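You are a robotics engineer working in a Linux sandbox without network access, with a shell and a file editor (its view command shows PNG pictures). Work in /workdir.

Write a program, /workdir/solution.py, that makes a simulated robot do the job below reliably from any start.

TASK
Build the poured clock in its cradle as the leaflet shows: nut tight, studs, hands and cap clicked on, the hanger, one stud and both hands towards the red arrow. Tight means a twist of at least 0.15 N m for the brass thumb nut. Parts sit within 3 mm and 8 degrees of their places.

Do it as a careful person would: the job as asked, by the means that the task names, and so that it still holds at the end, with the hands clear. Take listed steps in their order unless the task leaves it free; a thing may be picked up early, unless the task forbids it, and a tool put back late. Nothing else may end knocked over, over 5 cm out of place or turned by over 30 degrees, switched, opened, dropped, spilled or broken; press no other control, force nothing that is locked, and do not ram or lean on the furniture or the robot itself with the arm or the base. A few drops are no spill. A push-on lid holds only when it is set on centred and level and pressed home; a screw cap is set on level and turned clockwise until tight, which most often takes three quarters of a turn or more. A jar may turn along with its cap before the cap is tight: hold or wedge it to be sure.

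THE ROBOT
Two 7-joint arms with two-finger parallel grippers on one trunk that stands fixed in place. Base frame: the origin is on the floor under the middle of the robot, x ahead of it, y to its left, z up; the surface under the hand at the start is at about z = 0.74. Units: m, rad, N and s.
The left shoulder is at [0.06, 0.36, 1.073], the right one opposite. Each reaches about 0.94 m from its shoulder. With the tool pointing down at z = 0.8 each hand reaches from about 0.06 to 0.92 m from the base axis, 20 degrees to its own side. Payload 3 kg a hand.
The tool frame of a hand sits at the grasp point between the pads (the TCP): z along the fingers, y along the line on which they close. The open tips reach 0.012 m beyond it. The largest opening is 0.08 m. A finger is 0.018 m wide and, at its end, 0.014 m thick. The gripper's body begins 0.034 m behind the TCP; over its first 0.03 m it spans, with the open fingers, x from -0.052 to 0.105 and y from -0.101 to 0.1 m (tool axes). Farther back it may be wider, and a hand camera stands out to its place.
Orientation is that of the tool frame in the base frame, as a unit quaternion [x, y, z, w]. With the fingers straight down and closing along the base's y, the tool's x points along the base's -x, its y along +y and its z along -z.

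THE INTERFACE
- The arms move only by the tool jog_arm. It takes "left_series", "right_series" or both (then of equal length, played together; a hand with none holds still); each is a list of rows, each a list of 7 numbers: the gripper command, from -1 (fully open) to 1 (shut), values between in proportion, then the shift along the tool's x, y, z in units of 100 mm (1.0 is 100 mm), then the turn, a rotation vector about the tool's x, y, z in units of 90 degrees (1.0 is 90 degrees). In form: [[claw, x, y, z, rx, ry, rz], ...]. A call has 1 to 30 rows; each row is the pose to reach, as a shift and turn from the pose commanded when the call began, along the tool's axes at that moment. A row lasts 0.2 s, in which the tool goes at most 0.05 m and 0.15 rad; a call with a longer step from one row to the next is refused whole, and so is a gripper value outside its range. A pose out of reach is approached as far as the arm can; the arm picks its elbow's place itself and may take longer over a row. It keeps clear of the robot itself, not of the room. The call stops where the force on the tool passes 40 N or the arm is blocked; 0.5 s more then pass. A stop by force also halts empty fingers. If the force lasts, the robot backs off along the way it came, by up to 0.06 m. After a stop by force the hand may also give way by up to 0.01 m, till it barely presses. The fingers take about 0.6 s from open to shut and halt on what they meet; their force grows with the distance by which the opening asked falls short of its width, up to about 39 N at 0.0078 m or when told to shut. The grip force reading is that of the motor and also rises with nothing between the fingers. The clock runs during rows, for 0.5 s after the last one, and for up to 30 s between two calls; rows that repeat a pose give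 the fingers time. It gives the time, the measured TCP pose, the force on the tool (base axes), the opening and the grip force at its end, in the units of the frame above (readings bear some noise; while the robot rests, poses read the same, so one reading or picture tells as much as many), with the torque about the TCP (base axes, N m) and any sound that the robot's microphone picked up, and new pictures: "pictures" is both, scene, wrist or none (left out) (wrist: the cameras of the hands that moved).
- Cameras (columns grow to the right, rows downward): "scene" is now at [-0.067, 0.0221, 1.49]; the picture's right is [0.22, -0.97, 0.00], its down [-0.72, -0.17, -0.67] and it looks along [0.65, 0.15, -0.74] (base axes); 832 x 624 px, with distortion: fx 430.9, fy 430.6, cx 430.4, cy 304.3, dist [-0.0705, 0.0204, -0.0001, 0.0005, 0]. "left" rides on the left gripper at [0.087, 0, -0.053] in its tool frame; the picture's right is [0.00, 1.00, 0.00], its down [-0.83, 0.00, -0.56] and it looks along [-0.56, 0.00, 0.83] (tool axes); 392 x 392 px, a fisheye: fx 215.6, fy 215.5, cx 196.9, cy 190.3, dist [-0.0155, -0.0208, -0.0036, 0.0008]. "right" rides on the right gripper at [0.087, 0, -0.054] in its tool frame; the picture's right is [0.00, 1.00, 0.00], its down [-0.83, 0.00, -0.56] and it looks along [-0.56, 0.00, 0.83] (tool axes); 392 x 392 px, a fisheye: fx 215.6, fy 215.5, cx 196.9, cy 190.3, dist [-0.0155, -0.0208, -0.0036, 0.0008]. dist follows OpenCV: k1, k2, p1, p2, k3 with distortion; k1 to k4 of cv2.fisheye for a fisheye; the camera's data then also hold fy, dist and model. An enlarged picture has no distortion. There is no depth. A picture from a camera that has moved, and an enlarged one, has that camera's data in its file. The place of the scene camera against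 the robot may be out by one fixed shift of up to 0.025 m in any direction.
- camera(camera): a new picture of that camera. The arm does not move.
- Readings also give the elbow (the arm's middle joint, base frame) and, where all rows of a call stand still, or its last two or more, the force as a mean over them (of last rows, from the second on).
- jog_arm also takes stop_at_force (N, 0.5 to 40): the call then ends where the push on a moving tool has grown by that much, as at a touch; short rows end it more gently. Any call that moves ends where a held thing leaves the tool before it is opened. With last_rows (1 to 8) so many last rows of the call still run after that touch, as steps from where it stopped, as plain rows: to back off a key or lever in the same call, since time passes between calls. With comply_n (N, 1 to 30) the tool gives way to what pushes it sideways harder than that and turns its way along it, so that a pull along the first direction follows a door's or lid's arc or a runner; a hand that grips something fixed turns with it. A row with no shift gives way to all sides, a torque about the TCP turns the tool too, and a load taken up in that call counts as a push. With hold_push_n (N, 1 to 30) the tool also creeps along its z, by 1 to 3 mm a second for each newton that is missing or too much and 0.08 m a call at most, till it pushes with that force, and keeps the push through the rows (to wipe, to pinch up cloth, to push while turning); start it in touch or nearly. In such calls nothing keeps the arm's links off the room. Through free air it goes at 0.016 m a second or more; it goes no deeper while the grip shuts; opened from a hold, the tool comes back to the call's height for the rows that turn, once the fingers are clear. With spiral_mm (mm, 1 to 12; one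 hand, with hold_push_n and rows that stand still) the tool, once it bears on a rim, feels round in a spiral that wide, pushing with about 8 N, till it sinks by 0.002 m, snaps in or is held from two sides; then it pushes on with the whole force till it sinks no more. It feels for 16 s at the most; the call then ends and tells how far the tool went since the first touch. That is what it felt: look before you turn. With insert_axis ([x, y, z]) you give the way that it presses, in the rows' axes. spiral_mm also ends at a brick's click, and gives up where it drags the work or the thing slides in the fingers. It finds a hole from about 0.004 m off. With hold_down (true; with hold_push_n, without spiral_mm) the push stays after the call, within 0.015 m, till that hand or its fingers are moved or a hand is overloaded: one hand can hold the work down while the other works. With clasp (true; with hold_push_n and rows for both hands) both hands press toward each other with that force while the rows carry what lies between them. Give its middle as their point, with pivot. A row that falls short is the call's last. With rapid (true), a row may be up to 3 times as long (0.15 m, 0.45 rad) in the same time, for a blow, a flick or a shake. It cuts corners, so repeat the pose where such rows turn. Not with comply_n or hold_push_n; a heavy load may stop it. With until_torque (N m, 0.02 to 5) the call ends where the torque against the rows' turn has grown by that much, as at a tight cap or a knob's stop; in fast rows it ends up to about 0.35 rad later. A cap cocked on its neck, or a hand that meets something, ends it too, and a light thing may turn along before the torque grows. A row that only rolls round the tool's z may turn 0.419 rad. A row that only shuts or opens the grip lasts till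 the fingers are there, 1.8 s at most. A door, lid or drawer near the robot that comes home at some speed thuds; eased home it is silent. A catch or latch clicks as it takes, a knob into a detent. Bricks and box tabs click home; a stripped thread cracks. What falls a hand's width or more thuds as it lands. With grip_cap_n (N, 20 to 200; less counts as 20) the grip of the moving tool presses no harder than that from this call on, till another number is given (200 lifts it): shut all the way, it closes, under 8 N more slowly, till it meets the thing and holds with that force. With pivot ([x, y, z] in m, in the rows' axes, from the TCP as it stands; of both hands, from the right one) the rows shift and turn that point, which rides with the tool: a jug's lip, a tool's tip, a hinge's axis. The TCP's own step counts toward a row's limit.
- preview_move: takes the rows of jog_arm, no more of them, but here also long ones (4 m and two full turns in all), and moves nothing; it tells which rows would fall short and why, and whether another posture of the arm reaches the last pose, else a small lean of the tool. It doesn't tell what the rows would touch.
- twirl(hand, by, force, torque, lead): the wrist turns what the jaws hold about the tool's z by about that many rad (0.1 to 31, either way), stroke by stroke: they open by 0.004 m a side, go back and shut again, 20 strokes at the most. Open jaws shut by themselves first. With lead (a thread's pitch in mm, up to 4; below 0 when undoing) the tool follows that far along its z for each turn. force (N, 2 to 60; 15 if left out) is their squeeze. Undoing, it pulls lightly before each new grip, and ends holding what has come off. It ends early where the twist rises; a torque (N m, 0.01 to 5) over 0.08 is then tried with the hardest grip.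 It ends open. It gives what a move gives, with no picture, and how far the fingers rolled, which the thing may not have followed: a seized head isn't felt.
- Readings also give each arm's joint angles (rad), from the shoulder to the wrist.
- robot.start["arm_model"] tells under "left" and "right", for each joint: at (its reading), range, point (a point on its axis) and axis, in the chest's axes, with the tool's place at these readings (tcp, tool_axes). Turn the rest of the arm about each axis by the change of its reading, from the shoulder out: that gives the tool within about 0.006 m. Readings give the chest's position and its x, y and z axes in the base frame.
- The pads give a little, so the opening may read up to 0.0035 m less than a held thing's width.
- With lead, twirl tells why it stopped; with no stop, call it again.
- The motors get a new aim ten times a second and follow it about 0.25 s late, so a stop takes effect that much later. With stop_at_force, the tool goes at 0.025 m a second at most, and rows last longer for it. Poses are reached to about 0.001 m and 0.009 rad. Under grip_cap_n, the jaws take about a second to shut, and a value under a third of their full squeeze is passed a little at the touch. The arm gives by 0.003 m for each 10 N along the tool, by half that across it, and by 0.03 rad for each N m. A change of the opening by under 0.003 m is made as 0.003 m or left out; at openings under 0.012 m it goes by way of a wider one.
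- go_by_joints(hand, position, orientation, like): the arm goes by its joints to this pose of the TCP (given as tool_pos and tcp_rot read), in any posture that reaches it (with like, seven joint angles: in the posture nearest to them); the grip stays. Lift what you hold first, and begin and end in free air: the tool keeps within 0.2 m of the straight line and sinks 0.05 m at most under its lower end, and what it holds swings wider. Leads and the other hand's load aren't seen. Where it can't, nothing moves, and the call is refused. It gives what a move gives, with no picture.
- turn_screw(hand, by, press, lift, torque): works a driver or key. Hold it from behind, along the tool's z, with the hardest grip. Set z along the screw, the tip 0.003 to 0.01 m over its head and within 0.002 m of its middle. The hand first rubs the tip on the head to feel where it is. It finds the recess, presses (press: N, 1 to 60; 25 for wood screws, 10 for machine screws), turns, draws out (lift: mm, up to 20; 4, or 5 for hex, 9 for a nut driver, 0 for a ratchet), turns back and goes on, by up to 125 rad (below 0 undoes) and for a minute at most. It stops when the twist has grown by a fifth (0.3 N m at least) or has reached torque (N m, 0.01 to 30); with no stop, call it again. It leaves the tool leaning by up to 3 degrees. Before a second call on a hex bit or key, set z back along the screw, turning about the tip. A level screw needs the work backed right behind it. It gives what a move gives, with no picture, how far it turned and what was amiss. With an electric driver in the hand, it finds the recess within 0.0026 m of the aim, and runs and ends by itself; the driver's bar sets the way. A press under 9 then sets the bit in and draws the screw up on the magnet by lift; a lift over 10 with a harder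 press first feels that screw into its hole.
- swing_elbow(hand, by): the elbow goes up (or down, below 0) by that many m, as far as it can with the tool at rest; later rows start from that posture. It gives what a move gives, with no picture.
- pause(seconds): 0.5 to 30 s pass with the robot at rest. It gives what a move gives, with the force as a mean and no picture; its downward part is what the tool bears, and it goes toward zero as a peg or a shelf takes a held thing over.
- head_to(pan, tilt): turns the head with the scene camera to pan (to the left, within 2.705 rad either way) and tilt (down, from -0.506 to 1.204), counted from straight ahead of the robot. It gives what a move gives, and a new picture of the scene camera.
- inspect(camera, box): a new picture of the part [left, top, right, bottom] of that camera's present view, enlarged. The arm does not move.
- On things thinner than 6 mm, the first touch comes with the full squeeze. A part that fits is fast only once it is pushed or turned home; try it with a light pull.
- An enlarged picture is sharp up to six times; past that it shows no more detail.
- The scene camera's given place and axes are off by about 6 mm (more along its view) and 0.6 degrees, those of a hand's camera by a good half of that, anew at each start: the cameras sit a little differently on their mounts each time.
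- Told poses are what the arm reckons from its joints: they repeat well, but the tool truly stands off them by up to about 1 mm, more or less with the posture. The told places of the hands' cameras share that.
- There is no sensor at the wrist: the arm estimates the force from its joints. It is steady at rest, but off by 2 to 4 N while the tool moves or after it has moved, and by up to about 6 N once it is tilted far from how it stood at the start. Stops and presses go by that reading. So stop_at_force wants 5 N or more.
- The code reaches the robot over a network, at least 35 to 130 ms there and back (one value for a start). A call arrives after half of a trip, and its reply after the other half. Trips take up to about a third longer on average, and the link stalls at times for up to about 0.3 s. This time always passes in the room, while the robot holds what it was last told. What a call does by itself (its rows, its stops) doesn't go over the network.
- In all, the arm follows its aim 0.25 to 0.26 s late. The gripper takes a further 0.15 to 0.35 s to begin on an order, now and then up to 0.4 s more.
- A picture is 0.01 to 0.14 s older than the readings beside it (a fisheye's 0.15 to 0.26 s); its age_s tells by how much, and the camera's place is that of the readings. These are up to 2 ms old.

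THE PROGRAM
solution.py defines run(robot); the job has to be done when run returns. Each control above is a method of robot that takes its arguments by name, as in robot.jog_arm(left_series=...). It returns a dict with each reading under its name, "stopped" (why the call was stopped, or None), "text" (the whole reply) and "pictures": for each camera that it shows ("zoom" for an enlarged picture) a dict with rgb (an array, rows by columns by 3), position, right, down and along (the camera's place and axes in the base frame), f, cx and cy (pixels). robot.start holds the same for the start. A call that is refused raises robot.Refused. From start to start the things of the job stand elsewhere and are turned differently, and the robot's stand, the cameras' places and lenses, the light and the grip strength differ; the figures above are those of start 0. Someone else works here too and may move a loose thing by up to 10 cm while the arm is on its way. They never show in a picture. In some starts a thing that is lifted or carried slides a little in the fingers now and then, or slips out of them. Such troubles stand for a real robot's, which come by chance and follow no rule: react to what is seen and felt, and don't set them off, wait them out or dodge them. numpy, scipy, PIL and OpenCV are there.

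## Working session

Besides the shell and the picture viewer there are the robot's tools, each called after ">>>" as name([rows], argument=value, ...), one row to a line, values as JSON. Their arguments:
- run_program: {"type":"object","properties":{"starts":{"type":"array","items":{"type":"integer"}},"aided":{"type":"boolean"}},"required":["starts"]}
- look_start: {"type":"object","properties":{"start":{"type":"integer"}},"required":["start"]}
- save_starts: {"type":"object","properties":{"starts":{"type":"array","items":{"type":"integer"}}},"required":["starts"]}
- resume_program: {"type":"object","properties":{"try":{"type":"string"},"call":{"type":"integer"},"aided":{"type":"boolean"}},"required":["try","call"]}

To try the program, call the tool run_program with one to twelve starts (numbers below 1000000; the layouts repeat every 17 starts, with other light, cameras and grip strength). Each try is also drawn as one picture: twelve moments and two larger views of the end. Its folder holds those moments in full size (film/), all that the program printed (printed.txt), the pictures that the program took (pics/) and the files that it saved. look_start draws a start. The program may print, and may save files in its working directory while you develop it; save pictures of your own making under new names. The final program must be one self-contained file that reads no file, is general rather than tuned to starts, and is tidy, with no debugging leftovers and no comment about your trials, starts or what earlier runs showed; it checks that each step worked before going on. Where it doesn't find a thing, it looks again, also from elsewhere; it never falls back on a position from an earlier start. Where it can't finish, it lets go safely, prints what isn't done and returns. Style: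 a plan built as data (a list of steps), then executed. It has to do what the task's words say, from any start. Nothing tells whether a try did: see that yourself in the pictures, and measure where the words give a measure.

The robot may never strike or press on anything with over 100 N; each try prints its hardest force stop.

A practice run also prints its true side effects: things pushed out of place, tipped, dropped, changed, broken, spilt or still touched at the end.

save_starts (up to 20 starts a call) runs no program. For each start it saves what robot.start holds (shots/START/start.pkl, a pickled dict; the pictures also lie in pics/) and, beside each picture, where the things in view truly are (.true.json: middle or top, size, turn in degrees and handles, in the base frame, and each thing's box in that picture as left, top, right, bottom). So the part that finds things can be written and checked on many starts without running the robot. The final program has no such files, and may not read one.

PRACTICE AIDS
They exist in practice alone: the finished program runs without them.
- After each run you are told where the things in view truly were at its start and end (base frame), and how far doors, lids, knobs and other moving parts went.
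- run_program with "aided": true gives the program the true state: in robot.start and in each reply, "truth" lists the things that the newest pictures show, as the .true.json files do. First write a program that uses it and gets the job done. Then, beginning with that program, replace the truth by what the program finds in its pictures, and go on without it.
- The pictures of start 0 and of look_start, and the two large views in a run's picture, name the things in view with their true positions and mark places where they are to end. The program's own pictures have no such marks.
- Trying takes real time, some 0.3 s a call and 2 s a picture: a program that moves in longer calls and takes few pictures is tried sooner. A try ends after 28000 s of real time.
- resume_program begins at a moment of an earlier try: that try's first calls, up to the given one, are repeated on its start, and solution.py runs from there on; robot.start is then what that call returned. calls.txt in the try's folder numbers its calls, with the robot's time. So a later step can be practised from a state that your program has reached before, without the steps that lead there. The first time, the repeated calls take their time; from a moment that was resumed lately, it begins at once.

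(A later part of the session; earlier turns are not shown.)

```bash
cd /workdir; cat src/a_base.py src/b_vision.py
```

```text
"""Builds the poured clock in its cradle, in the order of the leaflet.

The head camera finds the things roughly, the hand cameras measure them, and a small planner picks
the arm and the grasp for each part. Lengths are in m; the sizes of the parts are written in mm.
"""
from collections import namedtuple
from itertools import accumulate, product

import cv2
import numpy as np
from scipy.optimize import least_squares
from scipy.spatial.transform import Rotation

MM = 0.001
DEG = np.pi / 180
UP = np.array([0.0, 0.0, 1.0])
DOWN = np.diag([-1.0, 1.0, -1.0])  # a tool that points down, its camera towards the robot
TABLE = 0.74  # about; each thing's height is measured
norm = np.linalg.norm


class Trouble(Exception):
    """A step did not go as it should and has to be tried again."""


# ---------------------------------------------------------------- geometry

def turn(x=0.0, y=0.0, z=0.0):
    """The matrix of a rotation vector."""
    return cv2.Rodrigues(np.array([x, y, z], float))[0]


def rotvec(rot):
    return Rotation.from_matrix(rot).as_rotvec()


def level(angle):
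    """The level unit vector at this angle."""
    return np.array([np.cos(angle), np.sin(angle), 0.0])


def bearing(vector):
    return np.arctan2(vector[1], vector[0])


def wrap(angle, period=2 * np.pi):
    return (angle + period / 2) % period - period / 2


def off_ray(eye, through, point):
    """How far a point lies off the ray from the eye through another one."""
    return norm(np.cross(through - eye, point - eye)) / norm(through - eye)


def attitude(heading, lean=0.0):
    """A tool whose camera looks along the heading and whose fingers lean that way."""
    return turn(z=heading) @ turn(y=-lean) @ DOWN


class Pose:
    """A place and an orientation. Calling it maps points from its frame to the outer one."""

    def __init__(self, at=(0, 0, 0), rot=np.eye(3)):
        self.at, self.rot = np.array(at, float), np.array(rot, float)

    def __call__(self, points):
        return np.asarray(points) @ self.rot.T + self.at

    def __matmul__(self, other):
        return Pose(self(other.at), self.rot @ other.rot)

    def __add__(self, shift):
        return Pose(self.at + shift, self.rot)

    @property
    def inverse(self):
        return Pose(-self.at @ self.rot, self.rot.T)

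    @property
    def yaw(self):
        return bearing(self.rot[:, 0])

    @property
    def tilt(self):
        return np.arccos(np.clip(self.rot[2, 2], -1, 1))


def flat(at, yaw=0.0):
    return Pose(at, turn(z=yaw))


def drum(radius, *heights, at=(0, 0), count=40):
    """Rings round an upright axis, from sizes in mm."""
    return MM * np.array([radius * level(angle) + [*at, height] for height in heights
                          for angle in np.arange(count) * 2 * np.pi / count])


def block(xs, ys, zs):
    """All points of a grid, from sizes in mm."""
    return MM * np.array(list(product(xs, ys, zs)), float)



# ---------------------------------------------------------------- measuring in pictures

CUES = {  # each is high on one kind of surface, whatever the light
    "brass": lambda r, g, b: np.maximum(1 - b / np.maximum(r, g), -0.1),
    "shiny brass": lambda r, g, b: np.maximum(CUES["brass"](r, g, b), (b - 195) / 80),  # it may mirror a lamp
    "red": lambda r, g, b: 1 - g / r,
    "white": lambda r, g, b: np.log(np.minimum(r, b)),
    "dark": lambda r, g, b: -0.5 * np.log(r + g + b),
    "blue": lambda r, g, b: np.minimum((b - r) / (b + r), 0.3),
    "hole": lambda r, g, b: -0.2 * np.log(np.maximum(b - 0.7 * r, 0) + 8),
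}
Outline = namedtuple("Outline", "points normals cues")
Estimate = namedtuple("Estimate", "pose cov support")  # support: the share of the outline seen on edges


class View:
    """An enlarged picture and its camera."""

    def __init__(self, picture):
        self.camera = Pose(picture["position"], np.array([picture["right"], picture["down"], picture["along"]]).T)
        self.focal, self.middle = picture["f"], np.array([picture["cx"], picture["cy"]])
        self.rgb = cv2.GaussianBlur(picture["rgb"].astype(np.float32), (0, 0), 0.8) + 2
        self.maps = {}

    def project(self, points):
        local = (points - self.camera.at) @ self.camera.rot
        return self.middle + self.focal * local[..., :2] / np.maximum(local[..., 2:], MM)

    def sample(self, points):
        """The colours at a grid of points, NaN where they are out of sight."""
        pixels = self.project(points).astype(np.float32)
        return cv2.remap(self.rgb, pixels, None, cv2.INTER_LINEAR, borderValue=(np.nan,) * 3)

    def pixel_size(self, point):
        return self.camera.inverse(point)[2] / self.focal

    def slopes(self, outline, pose):
        """How far each point of an outline moves outward (pixels) with the shifts and turns of the pose."""
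        moves = (self.project(outline.points + 1e-5 * np.eye(3)[:, None]) - self.project(outline.points)) / 1e-5
        shifts = (moves * outline.normals).sum(2).T
        return np.hstack([shifts, np.cross(outline.points - pose.at, shifts)])

    def rim(self, solid):
        """The corners of a convex solid that make its silhouette, in order and closed."""
        order = cv2.convexHull(self.project(solid).astype(np.float32), returnPoints=False)[:, 0]
        return solid[np.r_[order, order[0]]]

    def blank(self, solids):
        """Rules out what these convex solids hide."""
        for solid in solids:
            cv2.fillConvexPoly(self.rgb, self.project(self.rim(solid)).round().astype(np.int32), (np.nan,) * 3)
        self.maps = {}

    def outline(self, shape, pose, spacing=4):
        """Points along the edges of a shape: convex solids (or bare edges) with their cues, front ones last."""
        rims = [self.rim(pose(solid)) if len(solid) > 2 else pose(solid) for _, solid in shape]
        corners = [self.project(rim) for rim in rims]
        sides = [np.diff(ring, axis=0) for ring in corners]
        outward = [side[:, ::-1] * [1, -1] / (norm(side, axis=1, keepdims=True) + 1e-9) for side in sides]
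        found = []
        for index, (cue, _) in enumerate(shape):
            way = np.r_[0, np.cumsum(norm(sides[index], axis=1))]
            marks = np.arange(spacing / 2, min(way[-1], 4000) if cue else 0, spacing)
            points = np.array([np.interp(marks, way, column) for column in rims[index].T]).T
            seen = np.ones(len(marks), bool)
            for other, (other_cue, solid) in enumerate(shape):
                if len(solid) > 2 and (other > index or other < index and other_cue == cue):
                    beyond = self.project(points) @ outward[other].T - (corners[other][1:] * outward[other]).sum(1)
                    seen &= beyond.max(1) > 1.5
            normals = outward[index][np.searchsorted(way, marks[seen]) - 1]
            found.append((points[seen], normals, np.full(len(normals), cue or "")))
        return Outline(*(np.concatenate(column) for column in zip(*found)))

    def contrast(self, outline, pixels, gap):
        """The cue inside less the cue outside, at a row of pixels for each point. NaN where hidden."""
        values = np.zeros(pixels.shape[:2])
        for cue in set(outline.cues):
            if cue not in self.maps:
                self.maps[cue] = CUES[cue](*cv2.split(self.rgb))
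            own = outline.cues == cue
            for sign in (1, -1):
                spots = (pixels[own] - sign * gap * outline.normals[own, None]).astype(np.float32)
                values[own] += sign * cv2.remap(self.maps[cue], spots, None, cv2.INTER_LINEAR, borderValue=np.nan)
        return values

    def edges(self, outline, reach):
        """For each point of an outline, how far out the best edge lies (pixels) and how clear it is."""
        offsets = np.arange(-reach - 1, reach + 2)
        pixels = self.project(outline.points)[:, None] + offsets[:, None] * outline.normals[:, None]
        profile = self.contrast(outline, pixels, 1.5)
        visible = np.isfinite(profile[:, reach - 1:reach + 4]).all(1)
        profile = np.nan_to_num(profile)
        best = (profile * (1 - 0.6 * (offsets / (reach + 1)) ** 2))[:, 1:-1].argmax(1) + 1
        before, peak, after = (profile[np.arange(len(best)), best + step] for step in (-1, 0, 1))
        fraction = np.clip(0.5 * (after - before) / np.maximum(2 * peak - before - after, 1e-6), -1, 1)
        return offsets[best] + fraction, np.clip((peak - 0.02) / 0.06, 0, 1) * visible, visible


def guess(pose, shifts, turns):
    """An estimate that may be off by about these shifts (mm) and turns (degrees) along x, y and z."""
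    return Estimate(pose, np.diag(np.r_[np.ones(3) * shifts * MM, np.ones(3) * turns * DEG] ** 2), 0.0)


def widened(estimate, shifts):
    return estimate._replace(cov=estimate.cov + guess(None, shifts, 0).cov)


def nudged(pose, change):
    return Pose(pose.at + change[:3], turn(*change[3:]) @ pose.rot)


def search(view, shape, estimate):
    """Tries a grid of likely poses. Returns the one with the most contrast and the grid's step in pixels."""
    pose, root = estimate.pose, np.linalg.cholesky(estimate.cov)
    outline = view.outline(shape, pose, 6)
    if len(outline.points) < 6:
        raise Trouble("a thing is out of sight")
    _, sigmas, axes = np.linalg.svd(view.slopes(outline, pose) @ root, full_matrices=False)
    sigmas *= np.sqrt(2 / len(outline.points))
    step = 2
    while np.prod(2 * np.round(2.8 * sigmas / step) + 1) > 5000:
        step *= 1.1
    counts = np.round(2.8 * sigmas / step)
    grid = np.array(list(product(*(np.arange(-count, count + 1) for count in counts)))) * step / (sigmas + 1e-9)
    changes = grid @ axes @ root.T
    points = outline.points[:, None] + changes[:, :3] + np.cross(changes[:, 3:], outline.points[:, None] - pose.at)
    scores = np.clip(np.nan_to_num(view.contrast(outline, view.project(points), step)), -0.3, 0.3).sum(0)
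    return nudged(pose, changes[(scores * (1 - 0.012 * (grid ** 2).sum(1))).argmax()]), step


def observe(view, shape, estimate):
    """Improves an estimate by pulling the outline of the shape onto the edges in a view."""
    prior = estimate.cov + guess(None, 0.3, 0.05).cov
    pose, step = search(view, shape, estimate._replace(cov=prior))
    stiffness = np.linalg.inv(prior)
    for reach in np.geomspace(max(2.5 * step, 1.5 * MM / view.pixel_size(pose.at)), 4, 7).round().astype(int):
        outline = view.outline(shape, pose)
        offsets, clear, visible = view.edges(outline, reach)
        slopes = view.slopes(outline, pose)
        weights = clear / (1 + (offsets / (0.4 * reach)) ** 2) ** 2 * 25 / (visible.sum() + 25)
        cov = np.linalg.inv(stiffness + slopes.T @ (weights[:, None] * slopes))
        back = np.r_[estimate.pose.at - pose.at, rotvec(estimate.pose.rot @ pose.rot.T)]
        pose = nudged(pose, cov @ (slopes.T @ (weights * offsets) + stiffness @ back))
    return Estimate(pose, cov, (clear / (1 + (offsets / 1.5) ** 4)).sum() / (visible.sum() + 5))


def likeliest(views, shape, guesses):
    """Follows each guess through all views and returns the estimate that explains them best."""
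    results = []
    for first in guesses:
        steps = list(accumulate(views, lambda estimate, view: observe(view, shape, estimate), initial=first))[1:]
        moved = steps[-1].pose.at - first.pose.at
        support = np.mean([step.support for step in steps])
        results.append((support - 0.005 * moved[2] ** 2 / first.cov[2, 2], steps[-1]._replace(support=support)))
    return max(results, key=lambda result: result[0])[1]
```

```bash
cd /workdir; cat src/c_parts.py src/d_arm.py
```

```text
# ---------------------------------------------------------------- the parts

# A part's frame has its origin in the middle of the underside (for a stud: of its head), z along the shaft
# and x towards the hanger, the arrow or the tip. The cradle's origin is on the table, under the nest.

def pointer(cue, length):
    blade = np.vstack([block([x], [-half, half], [1.5, 4]) for x, half in ((4, 4.5), (length - 8, 3.5), (length, 0))])
    return [(cue, blade), (cue, drum(8.2, 0, 4))]


def facing_sides():
    """The edges of both finger pads, fully open, as their own camera sees them (tool frame)."""
    edges = MM * np.array([[(9.3, 41.5, 9.35), (9.3, 46.5, 9.35)], [(9.7, 48.75, 8.3), (9.7, 48.9, -4.2)],
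                           [(8.5, 48, -5.7), (-6.5, 47.85, -5.7)], [(-7.6, 46, -5.63), (-7.6, 42, -5.63)]])
    return [("dark", (edge * [1, side, 1])[::side]) for edge in edges for side in (1, -1)]


def placed(shape, pose):
    return [(cue, pose(solid)) for cue, solid in shape]


def points_of(shape):
    return np.vstack([solid for _, solid in shape])


PADS = facing_sides()
CASE = np.vstack([block([-27.7, 27.7], [-26.5, 26.5], [1, 14.6]), block([-26.5, 26.5], [-27.7, 27.7], [1, 14.6]),
                  block([-26.5, 26.5], [-26.5, 26.5], [0, 15.7])])
HANGER = block([28, 46], [-8, 8], [0, 2])
SHAFT = [("brass", drum(4.6, 16, 30)), (None, drum(2.5, 31, 38)), ("brass", drum(1.5, 38, 47))]
BASE = [("brass", block([-101.2, 131.2], [-101.2, 101.2], [0, 18])),
        ("red", np.vstack([block([99.5], [-12.5, 12.5], [18]), block([128], [0], [18])]))]
POSTS = [("dark", drum(6.7, 21, 45.6, at=corner)) for corner in product((-50, 50), repeat=2)]
NEST = [block([-33, 33], [-33, 33], [30])] + [block([17 * x, 33 * x], [17 * y, 33 * y], [37])
                                              for x, y in product((-1, 1), repeat=2)]
STUD = [("shiny brass", np.vstack([drum(2.45, 0, -4), drum(1.5, -5.4)])),
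        ("shiny brass", np.vstack([drum(6.42, 0, 8), drum(5.7, 8.7)]))]
NUT = [("shiny brass", drum(11.2, 0, 9.1)), ("dark", drum(4.3, 9.1))]
CAP = [("red", np.vstack([drum(6.46, 0.1, 8.1), drum(5.8, 8.75)]))]
HOLE_CIRCLE = 71.3

# The ways in which a thing may rest: a turn, and by how many degrees about x, y and z it may differ from that.
UPRIGHT = [(np.eye(3), (0.5, 0.5, 0.1))]
LYING = [(turn(z=yaw) @ turn(y=90 * DEG), (0.5, 0.5, 10)) for yaw in np.arange(0, 360, 30) * DEG]
LEANING = [(turn(*level(way) * 26 * DEG), (6, 6, 0.1)) for way in np.arange(0, 360, 60) * DEG]
SQUARE = [(turn(z=yaw), 6) for yaw in np.arange(0, 90, 15) * DEG]
POINTING = [(np.eye(3), (1.5, 1.5, 5))]


class Part:
    """A kind of thing. The fingers take it by a body of this width and height, keeping off its lowest part.

    It stands a foot above the ground, and can be taken alike from so many sides (0: it is round).
    """

    def __init__(self, shape, rests, width, height, foot=0.0, sides=0, keep_off=-np.inf, middle=None):
        self.shape, self.rests, self.sides = shape, rests, sides
        self.width, self.height, self.foot, self.keep_off = MM * np.array([width, height, foot, keep_off])
        self.middle = MM * np.array(middle or (0, 0, height / 2))


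PARTS = {
    "cradle": Part(BASE + POSTS, [(np.eye(3), (0.1, 0.1, 3))], 200, 18, sides=1, middle=(109, 0, 18)),
    "movement": Part([("dark", CASE)] + SHAFT, SQUARE, 56, 16, sides=4, keep_off=3.5),
    "face": Part([("blue", drum(85, 0, 6, count=90))], [(np.eye(3), (1.5, 1.5, 0.1))], 170, 6),
    "nut": Part(NUT, UPRIGHT + LEANING, 22.5, 9, keep_off=2),
    "stud": Part(STUD, UPRIGHT + LYING, 13, 8.7, foot=5.4),
    "yellow hand": Part(pointer("brass", 42.7), POINTING, 16, 4, foot=8, sides=2, keep_off=-1),
    "white hand": Part(pointer("white", 60.8), POINTING, 16, 4, foot=8, sides=2, keep_off=-1),
    "cap": Part(CAP, UPRIGHT + LYING, 13, 8.75),
}


def identify(kind, views, rough, doubt):
    """The pose of a thing whose middle is within about this doubt (mm) of where the rough pose has it."""
    part = PARTS[kind]
    middle = Pose(rough(part.middle), rough.rot) if kind != "cradle" else rough @ Pose(part.middle)
    guesses = [guess(middle @ Pose(rot=rot) @ Pose(-part.middle), (doubt, doubt, 4), turns) for rot, turns in part.rests]
    found = likeliest(views, part.shape, guesses)
    if kind == "movement":
        quarters = [found.pose @ flat((0, 0, 0), yaw) for yaw in np.arange(4) * 90 * DEG]
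        return found._replace(pose=max(quarters, key=lambda pose: hanger_clarity(views, pose)))
    if kind in ("stud", "cap") and found.pose.tilt < 20 * DEG and top_roughness(views, found.pose) > 0.05:
        flipped = found.pose @ Pose(2 * part.middle, turn(x=np.pi))
        return likeliest(views, part.shape, [guess(flipped, 1.5, 0.5)])
    return found


def hanger_clarity(views, pose):
    """How clearly edges show where the hanger of a movement in this pose would have them."""
    clarity = []
    for view in views:
        outline = view.outline([("dark", HANGER), (None, CASE * [1.08, 1.08, 1])], pose, 3)
        pixels = view.project(outline.points)[:, None] + np.arange(-3, 4)[:, None] * outline.normals[:, None]
        clarity.extend(np.minimum(np.ptp(np.nan_to_num(view.contrast(outline, pixels, 1)), axis=1), 0.1))
    return np.sum(clarity) / (len(clarity) + 20)


def top_roughness(views, pose):
    """How uneven the top of a stud or cap looks. It is plain unless the pin or the hole is up."""
    points = np.vstack([drum(radius, 9, count=24) for radius in (1, 2, 3, 4)])
    plane = np.c_[points[:, :2], np.ones(len(points))]
    shades = [np.nan_to_num(np.log(view.sample(pose(points)[None])[0].sum(1))) for view in views]
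    return min((shade - plane @ np.linalg.lstsq(plane, shade, rcond=None)[0]).std() for shade in shades)


def hole_bearing(views, face):
    """The bearing of one of the four stud holes of the face."""
    rings = np.array([face(drum(HOLE_CIRCLE + offset, 6, count=720)) for offset in (-0.8, 0, 0.8)])
    dark = np.concatenate([CUES["hole"](*view.sample(rings).transpose(2, 0, 1)).mean(0).reshape(4, -1) for view in views])
    profile = np.nanmean(dark, axis=0)
    return face.yaw + np.argmax(sum(np.roll(profile, step) for step in range(-3, 4))) * 0.5 * DEG

# ---------------------------------------------------------------- the arms

TIP = 12.3 * MM  # how far the fingers reach beyond the TCP
WIDEST = 0.08
FULL_STRETCH = 0.715  # from the shoulder to the wrist
BODY = np.vstack([block(range(-32, 33, 16), range(-102, 103, 17), [-39]), block([-32, 32], [-102, 102], [-65, -90]),
                  block([-54], range(-45, 46, 15), [-46, -90]), block([50, 67, 84, 101], range(-36, 37, 18), [-50]),
                  block([101], [-36, 0, 36], [-90]), drum(75, -140, -200, -260, count=10)])  # points on a hand


def finger_points(width, opening):
    """Points all over the fingers on their way between two openings (tool frame)."""
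    return np.vstack([block(np.linspace(-9, 9, 5), side * np.linspace(width / 2 / MM, opening / 2 / MM + thick, 6), [z])
                      for side in (-1, 1) for z, thick in ((TIP / MM, 14), (3, 15), (-6, 17), (-20, 25))])


def finger_solids(opening):
    """What the fingers hide from their camera (tool frame)."""
    return [block([-x, x], side * (opening / 2 / MM + np.array(ys)), zs) for side in (-1, 1)
            for x, ys, zs in ((10.5, [0.5, 13], [-7, 10.5]), (13, [3, 28], [-45, -4]))]


class Chain:
    """The joints of one arm, to tell which poses it reaches."""

    def __init__(self, model, chest):
        self.rest = np.array(model["at"])
        self.low, self.high = np.array(model["range"]).T
        self.axes = np.array(model["axis"]) @ chest.rot.T
        self.points = chest(model["point"])
        self.tool = chest @ Pose(model["tcp"], np.array(model["tool_axes"]).T)

    def forward(self, joints):
        moved, points, axes = Pose(), [], []
        for point, axis, angle in zip(self.points, self.axes, joints - self.rest):
            points.append(moved(point))
            axes.append(moved.rot @ axis)
            rot = turn(*axis * angle)
            moved = moved @ Pose(point - rot @ point, rot)
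        tool = moved @ self.tool
        return tool, np.hstack([np.cross(axes, tool.at - points), axes]).T

    def solve(self, pose, joints, rounds):
        """Joint angles for a pose, starting from the given ones, and by how much they miss it."""
        for _ in range(rounds):
            tool, jacobian = self.forward(joints)
            error = np.r_[pose.at - tool.at, rotvec(pose.rot @ tool.rot.T)]
            inverse = jacobian.T @ np.linalg.inv(jacobian @ jacobian.T + 1e-4 * np.eye(6))
            ease = np.maximum(0, self.low + 0.3 - joints) - np.maximum(0, joints - self.high + 0.3)
            step = inverse @ error + 0.3 * (ease - inverse @ jacobian @ ease)
            joints = np.clip(joints + step * min(1, 0.4 / (abs(step).max() + 1e-9)), self.low, self.high)
        return joints, norm(error[:3]) + 0.1 * norm(error[3:])


class Arm:
    """One arm with its gripper. It keeps track of the commanded pose, from which rows are counted."""

    def __init__(self, rig, side):
        self.rig, self.side = rig, side
        start = rig.robot.start
        self.chain = Chain(start["arm_model"][side], Pose(start["chest position"], np.array(start["chest axes"]).T))
        self.shoulder = self.chain.points[0]
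        rest = self.chain.tool
        self.middle_twist = (bearing(-rest.rot[:, 0]) - bearing(rest.at - self.shoulder) + self.chain.axes[6, 2]
                             * ((self.chain.low[6] + self.chain.high[6]) / 2 - self.chain.rest[6]))
        outward = np.sign(self.shoulder[1])
        self.parking = Pose([0.34, outward * 0.5, TABLE + 0.27], attitude(outward * 15 * DEG))
        self.optics = start["pictures"][side]
        self.lens = self.pose.inverse @ View(self.optics).camera
        self.opening, self.load, self.hold = self.reading("grip_width"), None, None
        self.take_measured()

    def reading(self, name):
        return self.rig.readings[f"{self.side}_{name}"]

    @property
    def pose(self):
        return Pose(self.reading("tool_pos"), Rotation.from_quat(self.reading("tcp_rot")).as_matrix())

    @property
    def force(self):
        return np.array(self.reading("ft_force"))

    def take_measured(self):
        self.aim, self.doubt, self.samples = self.pose, np.inf, 0

    def polar(self, pose):
        """A pose as distance, azimuth, height, twist and swing about this shoulder."""
        offset = pose.at - self.shoulder
        rot = turn(z=-bearing(offset)) @ pose.rot @ DOWN
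        swing = np.cross(UP, rot[:, 2])
        swing *= np.arctan2(norm(swing), rot[2, 2]) / max(norm(swing), 1e-9)
        twist = self.middle_twist + wrap(bearing(turn(*-swing) @ rot[:, 0]) - self.middle_twist)
        return np.array([norm(offset[:2]), bearing(offset), offset[2], twist, *swing[:2]])

    def arc(self, start, end, count, pull_in=0.0):
        """Poses from one to the other that stay within the range of the wrist."""
        first, last = self.polar(start), self.polar(end)
        poses = []
        for share in np.linspace(0, 1, count + 1)[1:]:
            distance, azimuth, height, twist, *swing = first + (last - first) * share
            place = self.shoulder + (distance - pull_in * np.sin(np.pi * share)) * level(azimuth) + height * UP
            poses.append(Pose(place, turn(z=azimuth) @ turn(*swing) @ attitude(twist)))
        return poses

    def stretch(self, pose):
        x, y, z = pose.inverse(self.shoulder)
        return np.hypot(np.hypot(x, y) - 0.088, z + 0.207)

    def strain(self, pose):
        """How awkward a pose is for this arm: near 0 when easy, infinite when out of reach."""
        stretch, twist = self.stretch(pose), abs(self.polar(pose)[3] - self.middle_twist)
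        if stretch > FULL_STRETCH or twist > 158 * DEG:
            return np.inf
        return (max(0, stretch - 0.68) / 0.025) ** 2 + (max(0, twist - 110 * DEG) / (45 * DEG)) ** 2

    def reaches(self, pose):
        if np.isinf(self.strain(pose)):
            return False
        joints = self.chain.rest
        for between in self.arc(self.chain.tool, pose, 5):
            joints, _ = self.chain.solve(between, joints, 3)
        joints, miss = self.chain.solve(pose, joints, 12)
        return miss < 2 * MM and min((joints - self.chain.low).min(), (self.chain.high - joints).min()) > 0.12

    def follow(self, poses, openings=None, touching=False, **options):
        """Goes through the poses, a row for each, and returns the last reply."""
        rows = list(zip(poses, openings or [self.opening] * len(poses)))
        travelled = norm(poses[-1].at - self.aim.at)
        while rows:
            count = 15 if len(rows) > 15 and norm(np.ptp([self.polar(pose)[3] for pose, _ in rows[:30]])) > 2.5 else 30
            batch, rows = rows[:count], rows[count:]
            series = []
            for pose, opening in batch:
                step = self.aim.inverse @ pose
                series.append([float(np.clip(1 - 2 * opening / WIDEST, -1, 1)), *(10 * step.at).tolist(),
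                               *(rotvec(step.rot) / (90 * DEG)).tolist()])
            reply = self.rig.call("jog_arm", **{f"{self.side}_series": series}, **options)
            self.aim, self.opening = batch[-1]
            if reply["stopped"]:
                self.take_measured()
                if not touching:
                    raise Trouble(f"the {self.side} arm was stopped: {reply['stopped']}")
                return reply
        if not touching:
            self.settle(travelled)
        return reply

    def settle(self, travelled):
        """In free air the measured pose scatters about the commanded one, so it corrects the account."""
        measured = self.pose
        miss, twist = measured.at - self.aim.at, rotvec(measured.rot @ self.aim.rot.T)
        if np.isfinite(self.doubt) and (norm(miss) > 6 * MM or norm(twist) > 2 * DEG):
            self.take_measured()
            raise Trouble(f"the {self.side} arm fell short")
        self.samples = min(self.samples + 1, 6)
        self.doubt = min(self.doubt, 1.0) + (0.003 * travelled) ** 2
        gain = self.doubt / (self.doubt + (0.45 * MM) ** 2)
        self.doubt *= 1 - gain
        self.aim = Pose(self.aim.at + gain * miss, turn(*twist / self.samples) @ self.aim.rot)

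    def line(self, start, end, step):
        swing = rotvec(end.rot @ start.rot.T)
        count = int(max(norm(end.at - start.at) / step, norm(swing) / min(0.12, 5 * step))) + 1
        return [Pose(start.at + (end.at - start.at) * share, turn(*swing * share) @ start.rot)
                for share in np.linspace(0, 1, count + 1)[1:]]

    def move(self, pose, opening=None, step=0.03, rest=1, **options):
        """Goes straight to a pose and stays there for some rows."""
        self.opening = self.opening if opening is None else opening
        return self.follow(self.line(self.aim, pose, step) + [pose] * rest, **options)

    def grip(self, opening, **options):
        """Sets the opening and returns the width that the fingers came to."""
        self.move(self.aim, opening, rest=0, **options)
        return self.reading("grip_width")

    def clear(self, pose, terrain):
        """Tells whether the hand and its load stay well above everything in this pose."""
        return terrain.clearance(pose(np.vstack([BODY, finger_points(0, WIDEST), *self.carried()])), 20) > 12 * MM

    def drawn_in(self, pose):
        """The pose, or one nearer to the shoulder if it is too far."""
        while self.stretch(pose) > FULL_STRETCH:
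            pose += -2 * MM * level(bearing(pose.at - self.shoulder))
        return pose

    def travel(self, pose, terrain, opening=None):
        """Goes up, over and down to a pose, as low as the things on the way allow."""
        for pull_in, height in product((0, 0.08), TABLE + np.array([0.07, 0.1, 0.13, 0.17, 0.22, 0.28])):
            start, end = (self.drawn_in(stop + max(0, height - stop.at[2]) * UP) for stop in (self.aim, pose))
            distance, azimuth, rise, twist, *swing = abs(self.polar(end) - self.polar(start))
            count = max((np.hypot(distance + np.pi * pull_in, rise) + 0.9 * azimuth) / 0.04,
                        (azimuth + twist + norm(swing)) / 0.13)
            way = self.arc(start, end, int(count) + 1, pull_in)
            if all(self.clear(between, terrain) for between in [start] + way):
                break
        if opening is not None and abs(opening - self.opening) > MM:
            self.move(start, rest=0)
            self.opening = opening
        self.follow(self.line(self.aim, start, 0.03) + way + self.line(end, pose, 0.03) + [pose] * 3)

    def lower(self, pose, slow=8 * MM, force=5):
        """Goes down to a pose, feeling its way at the end, and returns how far above it the tool stopped."""
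        if self.aim.at[2] > pose.at[2] + slow + MM:
            self.move(pose + slow * UP, step=0.01, rest=0)
        self.move(pose, step=1.5 * MM, touching=True, stop_at_force=force)
        return self.pose.at[2] - pose.at[2]

    def rise(self, height):
        above = Pose([*self.aim.at[:2], self.pose.at[2] + height], self.aim.rot)
        self.move(self.drawn_in(above) if height > 0.03 else above, step=8 * MM, rest=0)

    def look(self, points, margin):
        """An enlarged view of these points and the margin (mm) round them."""
        corners = points[:, None] + block(*[[-margin, margin]] * 3) * 0.8
        view = self.rig.zoom(self.side, self.optics, (self.pose @ self.lens).inverse(corners.reshape(-1, 3)))
        view.camera = self.pose @ self.lens
        return view

    def carried(self):
        return [self.hold(solid) for _, solid in PARTS[self.load].shape] if self.load else []

    def hidden(self):
        return [self.pose(solid) for solid in finger_solids(self.reading("grip_width")) + self.carried()]

    def look_past(self, points, margin):
        """The same, with the fingers ruled out."""
        view = self.look(points, margin)
        view.blank(self.hidden())
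        return view

    def calibrate(self):
        """Finds how the camera really sits on the open gripper, from the finger pads in its picture."""
        view = self.look(self.pose(np.vstack([edge for _, edge in PADS])), 10)
        view.camera = self.lens
        pads = observe(view, PADS, guess(Pose(), 4, (0.35, 0.01, 0.35)))
        if pads.support > 0.6:
            self.lens = pads.pose.inverse @ self.lens


class Rig:
    """The robot with its newest readings."""

    def __init__(self, robot):
        self.robot, self.readings = robot, robot.start
        self.arms = [Arm(self, "left"), Arm(self, "right")]

    def call(self, control, **arguments):
        try:
            reply = getattr(self.robot, control)(**arguments)
        except self.robot.Refused as refusal:
            raise Trouble(f"{control} was refused: {refusal}") from refusal
        if "left_tool_pos" in reply:
            self.readings = reply
        return reply

    def zoom(self, camera, optics, points):
        """An enlarged view that takes in these points, given in the camera's own frame."""
        matrix = np.array([[optics["f"], 0, optics["cx"]], [0, optics["fy"], optics["cy"]], [0, 0, 1]])
        project = cv2.fisheye.projectPoints if optics["model"] == "fisheye" else cv2.projectPoints
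        ahead = np.maximum(points, [-np.inf, -np.inf, 0.02])[None]
        pixels = project(ahead, np.zeros(3), np.zeros(3), matrix, np.array(optics["dist"]))[0].reshape(-1, 2)
        size = np.array(optics["rgb"].shape[1::-1])
        half = size * np.clip((np.ptp(pixels, axis=0) / size).max(), 1 / 6, 0.9) / 2
        middle = np.clip((pixels.min(0) + pixels.max(0)) / 2, half, size - half)
        box = np.rint([*middle - half, *middle + half]).astype(int).tolist()
        return View(self.call("inspect", camera=camera, box=box)["pictures"]["zoom"])
```

```bash
cd /workdir; cat src/e_survey.py src/f_plan.py
```

```text
# ---------------------------------------------------------------- the bench from afar

BOARD = TABLE + 9 * MM
BENCH = np.dstack([*np.mgrid[270:1050, -660:700] * MM, np.full((780, 1360), BOARD)])  # a map with cells of 1 mm


def cells(points):
    """The rows and columns of the map for these points."""
    index = np.clip(np.rint((points[..., :2] - BENCH[0, 0, :2]) / MM), 0, np.array(BENCH.shape[:2]) - 1).astype(int)
    return index[..., 0], index[..., 1]


def opened(mask, size):
    return cv2.morphologyEx(mask.astype(np.uint8), cv2.MORPH_OPEN, np.ones((size, size), np.uint8)) > 0


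def closed(mask, size):
    return ~opened(~mask, size)


def hulls(mask, least):
    """The convex hulls of those patches of a mask that cover at least this many cells."""
    contours, _ = cv2.findContours(mask.astype(np.uint8), cv2.RETR_EXTERNAL, cv2.CHAIN_APPROX_SIMPLE)
    filled = np.zeros(mask.shape, np.uint8)
    for contour in contours:
        if cv2.contourArea(contour) >= least:
            cv2.fillConvexPoly(filled, cv2.convexHull(contour), 1)
    return filled > 0


def spots(mask, radius):
    """The middles of the patches of a mask that are about this large or larger, the fullest first."""
    smooth = cv2.blur(cv2.blur(mask.astype(np.float32), (radius * 3 // 2 | 1,) * 2), (radius * 3 // 2 | 1,) * 2)
    tops = (smooth > 0.55) & (smooth >= cv2.dilate(smooth, np.ones((3 * radius | 1,) * 2, np.uint8)) - 0.02)
    middles = np.rint(cv2.connectedComponentsWithStats(tops.astype(np.uint8))[3][1:]).astype(int)
    return [BENCH[row, column] for column, row in sorted(middles, key=lambda middle: -smooth[middle[1], middle[0]])]


def share(mask, points):
    return mask[cells(points)].mean()


class Terrain:
    """The height of whatever stands on each cell of the bench."""

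    def __init__(self, heights, solids=()):
        self.heights, self.grown = heights.astype(np.float32), {}
        for solid in solids:
            outline = cv2.convexHull(np.int32(cells(solid)[::-1]).T)
            patch = cv2.fillConvexPoly(np.zeros_like(self.heights), outline, float(solid[:, 2].max()))
            self.heights = np.maximum(self.heights, patch)

    def clearance(self, points, margin):
        """How far the points stay above everything that is within the margin (mm) of them."""
        if margin not in self.grown:
            self.grown[margin] = cv2.dilate(self.heights, np.ones((2 * margin + 1,) * 2, np.uint8))
        return (points[..., 2] - self.grown[margin][cells(points)]).min(-1)


class Survey:
    """Where things lie, roughly, from views that one camera took from one place."""

    def __init__(self, views):
        self.eye = views[0].camera.at
        rgb = np.fmax.reduce([view.sample(BENCH) for view in views])
        warmth = rgb[..., 0] / rgb[..., 2]
        tint = np.nanpercentile(warmth[::4, ::4], 25)
        grey = abs(warmth / tint - 1) < 0.05
        rgb /= np.median(rgb[grey][::16], axis=0)  # the table's own colour becomes 1
        white = (rgb.min(2) > 1.15) & (abs(warmth / tint - 1.17) < 0.12)
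        leaflet = np.maximum.accumulate(hulls(closed(white, 7) & (BENCH[..., 0] > 0.7), 6000), axis=0)
        self.bench = hulls(opened(grey, 15), 20000) & ~leaflet
        r, g, b = cv2.split(np.where(self.bench[..., None], rgb, 1))
        red, gold = g < 0.45 * r, closed((b < 0.5 * g) & (r > 0.85 * g), 5)
        yellow = gold & (g > 0.85) & (b < 0.36 * g)
        brown = opened((b < 0.55 * r) & ~gold & ~red, 7)
        base, black = hulls(brown, 12000), hulls(opened(np.maximum(r, b) < 0.42, 15), 1500)
        self.blue = hulls(closed(b > 1.2 * r, 5), 12000)
        self.boards = hulls(opened((b < 0.78 * r) & ~gold & ~red & ~base, 15), 6000)
        gold = closed(gold | (b < 0.65 * g) & (r > 0.85 * g) & ~self.boards & ~base, 5) & (self.blue | ~black)
        self.ground = TABLE + np.maximum(9 * MM * self.standing(self.boards, -9 * MM), 1.6 * MM * leaflet.cumsum(0))
        self.ground[self.standing(brown & self.boards, 10 * MM)] = BOARD + 10 * MM
        self.things = {kind: [] for kind in PARTS}
        for spot in spots(self.blue, 75):
            self.add("face", spot, TABLE + 42 * MM)
        for spot in spots(black & ~self.blue, 28):
            self.add("movement", spot)
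        for spot in spots(red, 6):
            if not any(self.add_cradle(board, spot) for board in spots(base, 90)):
                self.add("cap", spot)
        for spot in spots(gold, 7):
            if share(yellow, drum(4, 0) + spot) < 0.5:
                large = share(gold, block(range(-12, 13), range(-12, 13), [0]) + spot) > 0.55
                self.add("nut" if large else "stud", spot)
        self.add_pointers("white hand", white)
        self.add_pointers("yellow hand", yellow)

    def lifted(self, spot, height):
        """Where a thing is that shows at this spot of the map, if it is at this height."""
        return self.eye + (spot - self.eye) * (self.eye[2] - height) / (self.eye[2] - BOARD)

    def standing(self, mask, rise):
        """The footprint of slabs that show as this mask and reach this far up or down from the map."""
        return mask & mask[cells(self.eye + (BENCH - self.eye) / (1 - rise / (self.eye[2] - BOARD)))]

    def add(self, kind, spot, height=None, yaw=0.0):
        part = PARTS[kind]
        if height is None:
            above = part.foot + part.middle[2]
            on_board = self.boards[cells(self.lifted(spot, BOARD + above))]
            height = above + (TABLE + 52 * MM if self.blue[cells(spot)] else BOARD if on_board else TABLE)
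        self.things[kind].append(flat(self.lifted(spot, height), yaw) @ Pose(-part.middle))

    def add_cradle(self, board, red):
        """Tells whether a red spot is the arrow on the cradle's board, and notes the cradle if so."""
        offset = (self.lifted(red, TABLE + 18 * MM) - self.lifted(board, TABLE + 9 * MM))[:2]
        is_arrow = abs(norm(offset) - 94 * MM) < 14 * MM
        if is_arrow:
            self.add("cradle", red, TABLE + 18 * MM, bearing(offset))
        return is_arrow

    def add_pointers(self, kind, mask):
        """A hand is a round hub with one blade and nothing else of its colour round it."""
        blade, yaws = block(range(12, 36), [-1.5, 0, 1.5], [0]), np.arange(0, 360, 2) * DEG
        for spot in spots(closed(mask, 5) & self.bench, 8):
            fills = np.array([share(mask, flat(spot, yaw)(blade)) for yaw in yaws])
            if fills.max() > 0.6 and fills.mean() < 0.2:
                self.add(kind, spot, yaw=bearing(sum(fill ** 4 * level(yaw) for fill, yaw in zip(fills, yaws))))


class Head:
    """The head camera. Things that a hand has measured teach it where it really is."""

    DOUBT = np.r_[[16 * MM] * 3, [0.6 * DEG] * 3]
    HALVES = [block([270, 1000], sides, [TABLE / MM]) for sides in ((-20, 690), (-640, 70))]

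    def __init__(self, rig):
        self.rig, self.lessons = rig, {}
        self.optics = rig.call("head_to", pan=0.0, tilt=0.8)["pictures"]["scene"]
        self.told = self.camera = View(self.optics).camera

    def look(self, points):
        view = self.rig.zoom("scene", self.optics, self.camera.inverse(points))
        view.camera = self.camera
        return view

    def refresh(self):
        self.views = [self.look(half) for half in self.HALVES]
        self.survey = Survey(self.views)

    def learn(self, kind, seen, true):
        middle, spread = PARTS[kind].middle, 4 * MM if kind == "movement" else 1.5 * MM
        ray = self.camera.inverse(seen(middle))
        self.lessons[kind] = ray / norm(ray) / spread, true(middle)

        def misses(change):
            camera = nudged(self.told, change * self.DOUBT)
            return np.concatenate([change, *(np.cross(ray, camera.inverse(at)) for ray, at in self.lessons.values())])

        self.camera = nudged(self.told, least_squares(misses, np.zeros(6), loss="soft_l1", f_scale=2).x * self.DOUBT)
        for view in self.views:
            view.camera = self.camera
        self.survey = Survey(self.views)


# ---------------------------------------------------------------- choosing arm and grasp

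GAP = 10 * MM  # by how much the fingers open wider than a part
Route = namedtuple("Route", "cost arm hold pick place")  # hold: the part in the tool's frame; then two tool poses


def spun(pose, count=24):
    return [pose @ flat((0, 0, 0), yaw) for yaw in np.arange(count) * 2 * np.pi / count]


def holds(part, rot):
    """The places between the pads for a part that is turned like this, each with its cost."""
    line = np.linspace(-0.5, 0.5, 29)[:, None] * part.height * rot[:, 2]
    for middle in block(range(-8, 9, 2), [0], np.arange(4, 15)):
        x, _, z = (middle + line).T
        overlap = np.mean((abs(x) < 9 * MM) & (z > -6 * MM) & (z < TIP))
        hold = Pose(middle - rot @ part.middle, rot)
        lowest = hold.inverse(block([-9, 9], [0], [TIP / MM]))[:, 2].min()
        if overlap * part.height > 3 * MM and lowest >= part.keep_off:
            yield 4 * (1 - overlap) ** 2 + (middle[0] / (11 * MM)) ** 2, hold


def posture_cost(arm, tool):
    """Low for a tool that points down, within easy reach, with its camera towards the robot."""
    tilt, roll = np.arccos(np.clip(-tool.rot[2, 2], -1, 1)), abs(tool.rot[2, 1])
    if tilt > 58 * DEG or roll > 0.6:
        return np.inf
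    twist = wrap(bearing(tool.rot[:, 1]) - 90 * DEG - bearing(tool.at - arm.shoulder))
    return arm.strain(tool) + (tilt / (32 * DEG)) ** 2 + (roll / 0.35) ** 2 + (twist / np.pi) ** 2


def crowding_costs(terrain, tools, fingers):
    """For each tool pose: 0 with plenty of room round the fingers, infinite if the hand would touch something."""
    tips, body = (np.array([tool(points) for tool in tools]) for points in (fingers, BODY))
    room = {margin: terrain.clearance(tips, margin) / MM for margin in (0, 2, 5, 9)}
    costs = 4 * (room[2] < 0.5) + (room[5] < 0.5) + 0.3 * (room[9] < 0.5) + 0.3 * np.clip(2 - room[2], 0, 1.5)
    return np.where((room[0] < 0.5) | (terrain.clearance(body, 10) < 0), np.inf, costs)


def first_reached(arm, costs, tools):
    """The cheapest of these tool poses that the arm really reaches, with its cost."""
    for index in np.argsort(costs):
        if np.isfinite(costs[index]) and arm.reaches(tools[index]):
            return costs[index], tools[index]
    return np.inf, None


def best_pose(arms, terrain, tools, fingers):
    """The arm and the one of these tool poses that suit best."""
    crowding = crowding_costs(terrain, tools, fingers)
    choices = [(*first_reached(arm, crowding + [posture_cost(arm, tool) for tool in tools], tools), arm) for arm in arms]
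    _, tool, arm = min(choices, key=lambda choice: choice[0])
    if tool is None:
        raise Trouble("no arm gets there")
    return arm, tool


def plan_route(arms, terrain, part, start, goals, leans):
    """The best way to take a part from where it is to one of the goals in one go, or None."""
    fingers = finger_points(part.width, part.width + GAP)
    starts, options = [start] if part.sides else spun(start), []
    for arm, lean, side in product(arms, leans, spun(Pose(), part.sides or 1)):
        rot = attitude(0, lean).T @ side.rot
        grasp = Pose(TIP * UP, rot).inverse
        ends = [[(cost, pose) for pose in poses if np.isfinite(cost := posture_cost(arm, pose @ grasp))]
                for poses in (starts, goals)]
        if all(ends):
            least = sum(min(cost for cost, _ in end) for end in ends)
            options += [(least + cost, cost, arm, hold, ends) for cost, hold in holds(part, rot)]
    best = Route(np.inf, None, None, None, None)
    for least, hold_cost, arm, hold, ends in sorted(options, key=lambda option: option[0]):
        if least >= best.cost:
            break
        tools = [[pose @ hold.inverse for _, pose in end] for end in ends]
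        costs = [crowding_costs(terrain, poses, fingers) + [cost for cost, _ in end] for poses, end in zip(tools, ends)]
        if hold_cost + costs[0].min() + costs[1].min() < best.cost:
            (pick_cost, pick), (place_cost, place) = (first_reached(arm, *end) for end in zip(costs, tools))
            route = Route(hold_cost + pick_cost + place_cost, arm, hold, pick, place)
            best = min(best, route, key=lambda route: route.cost)
    return best if best.arm else None
```

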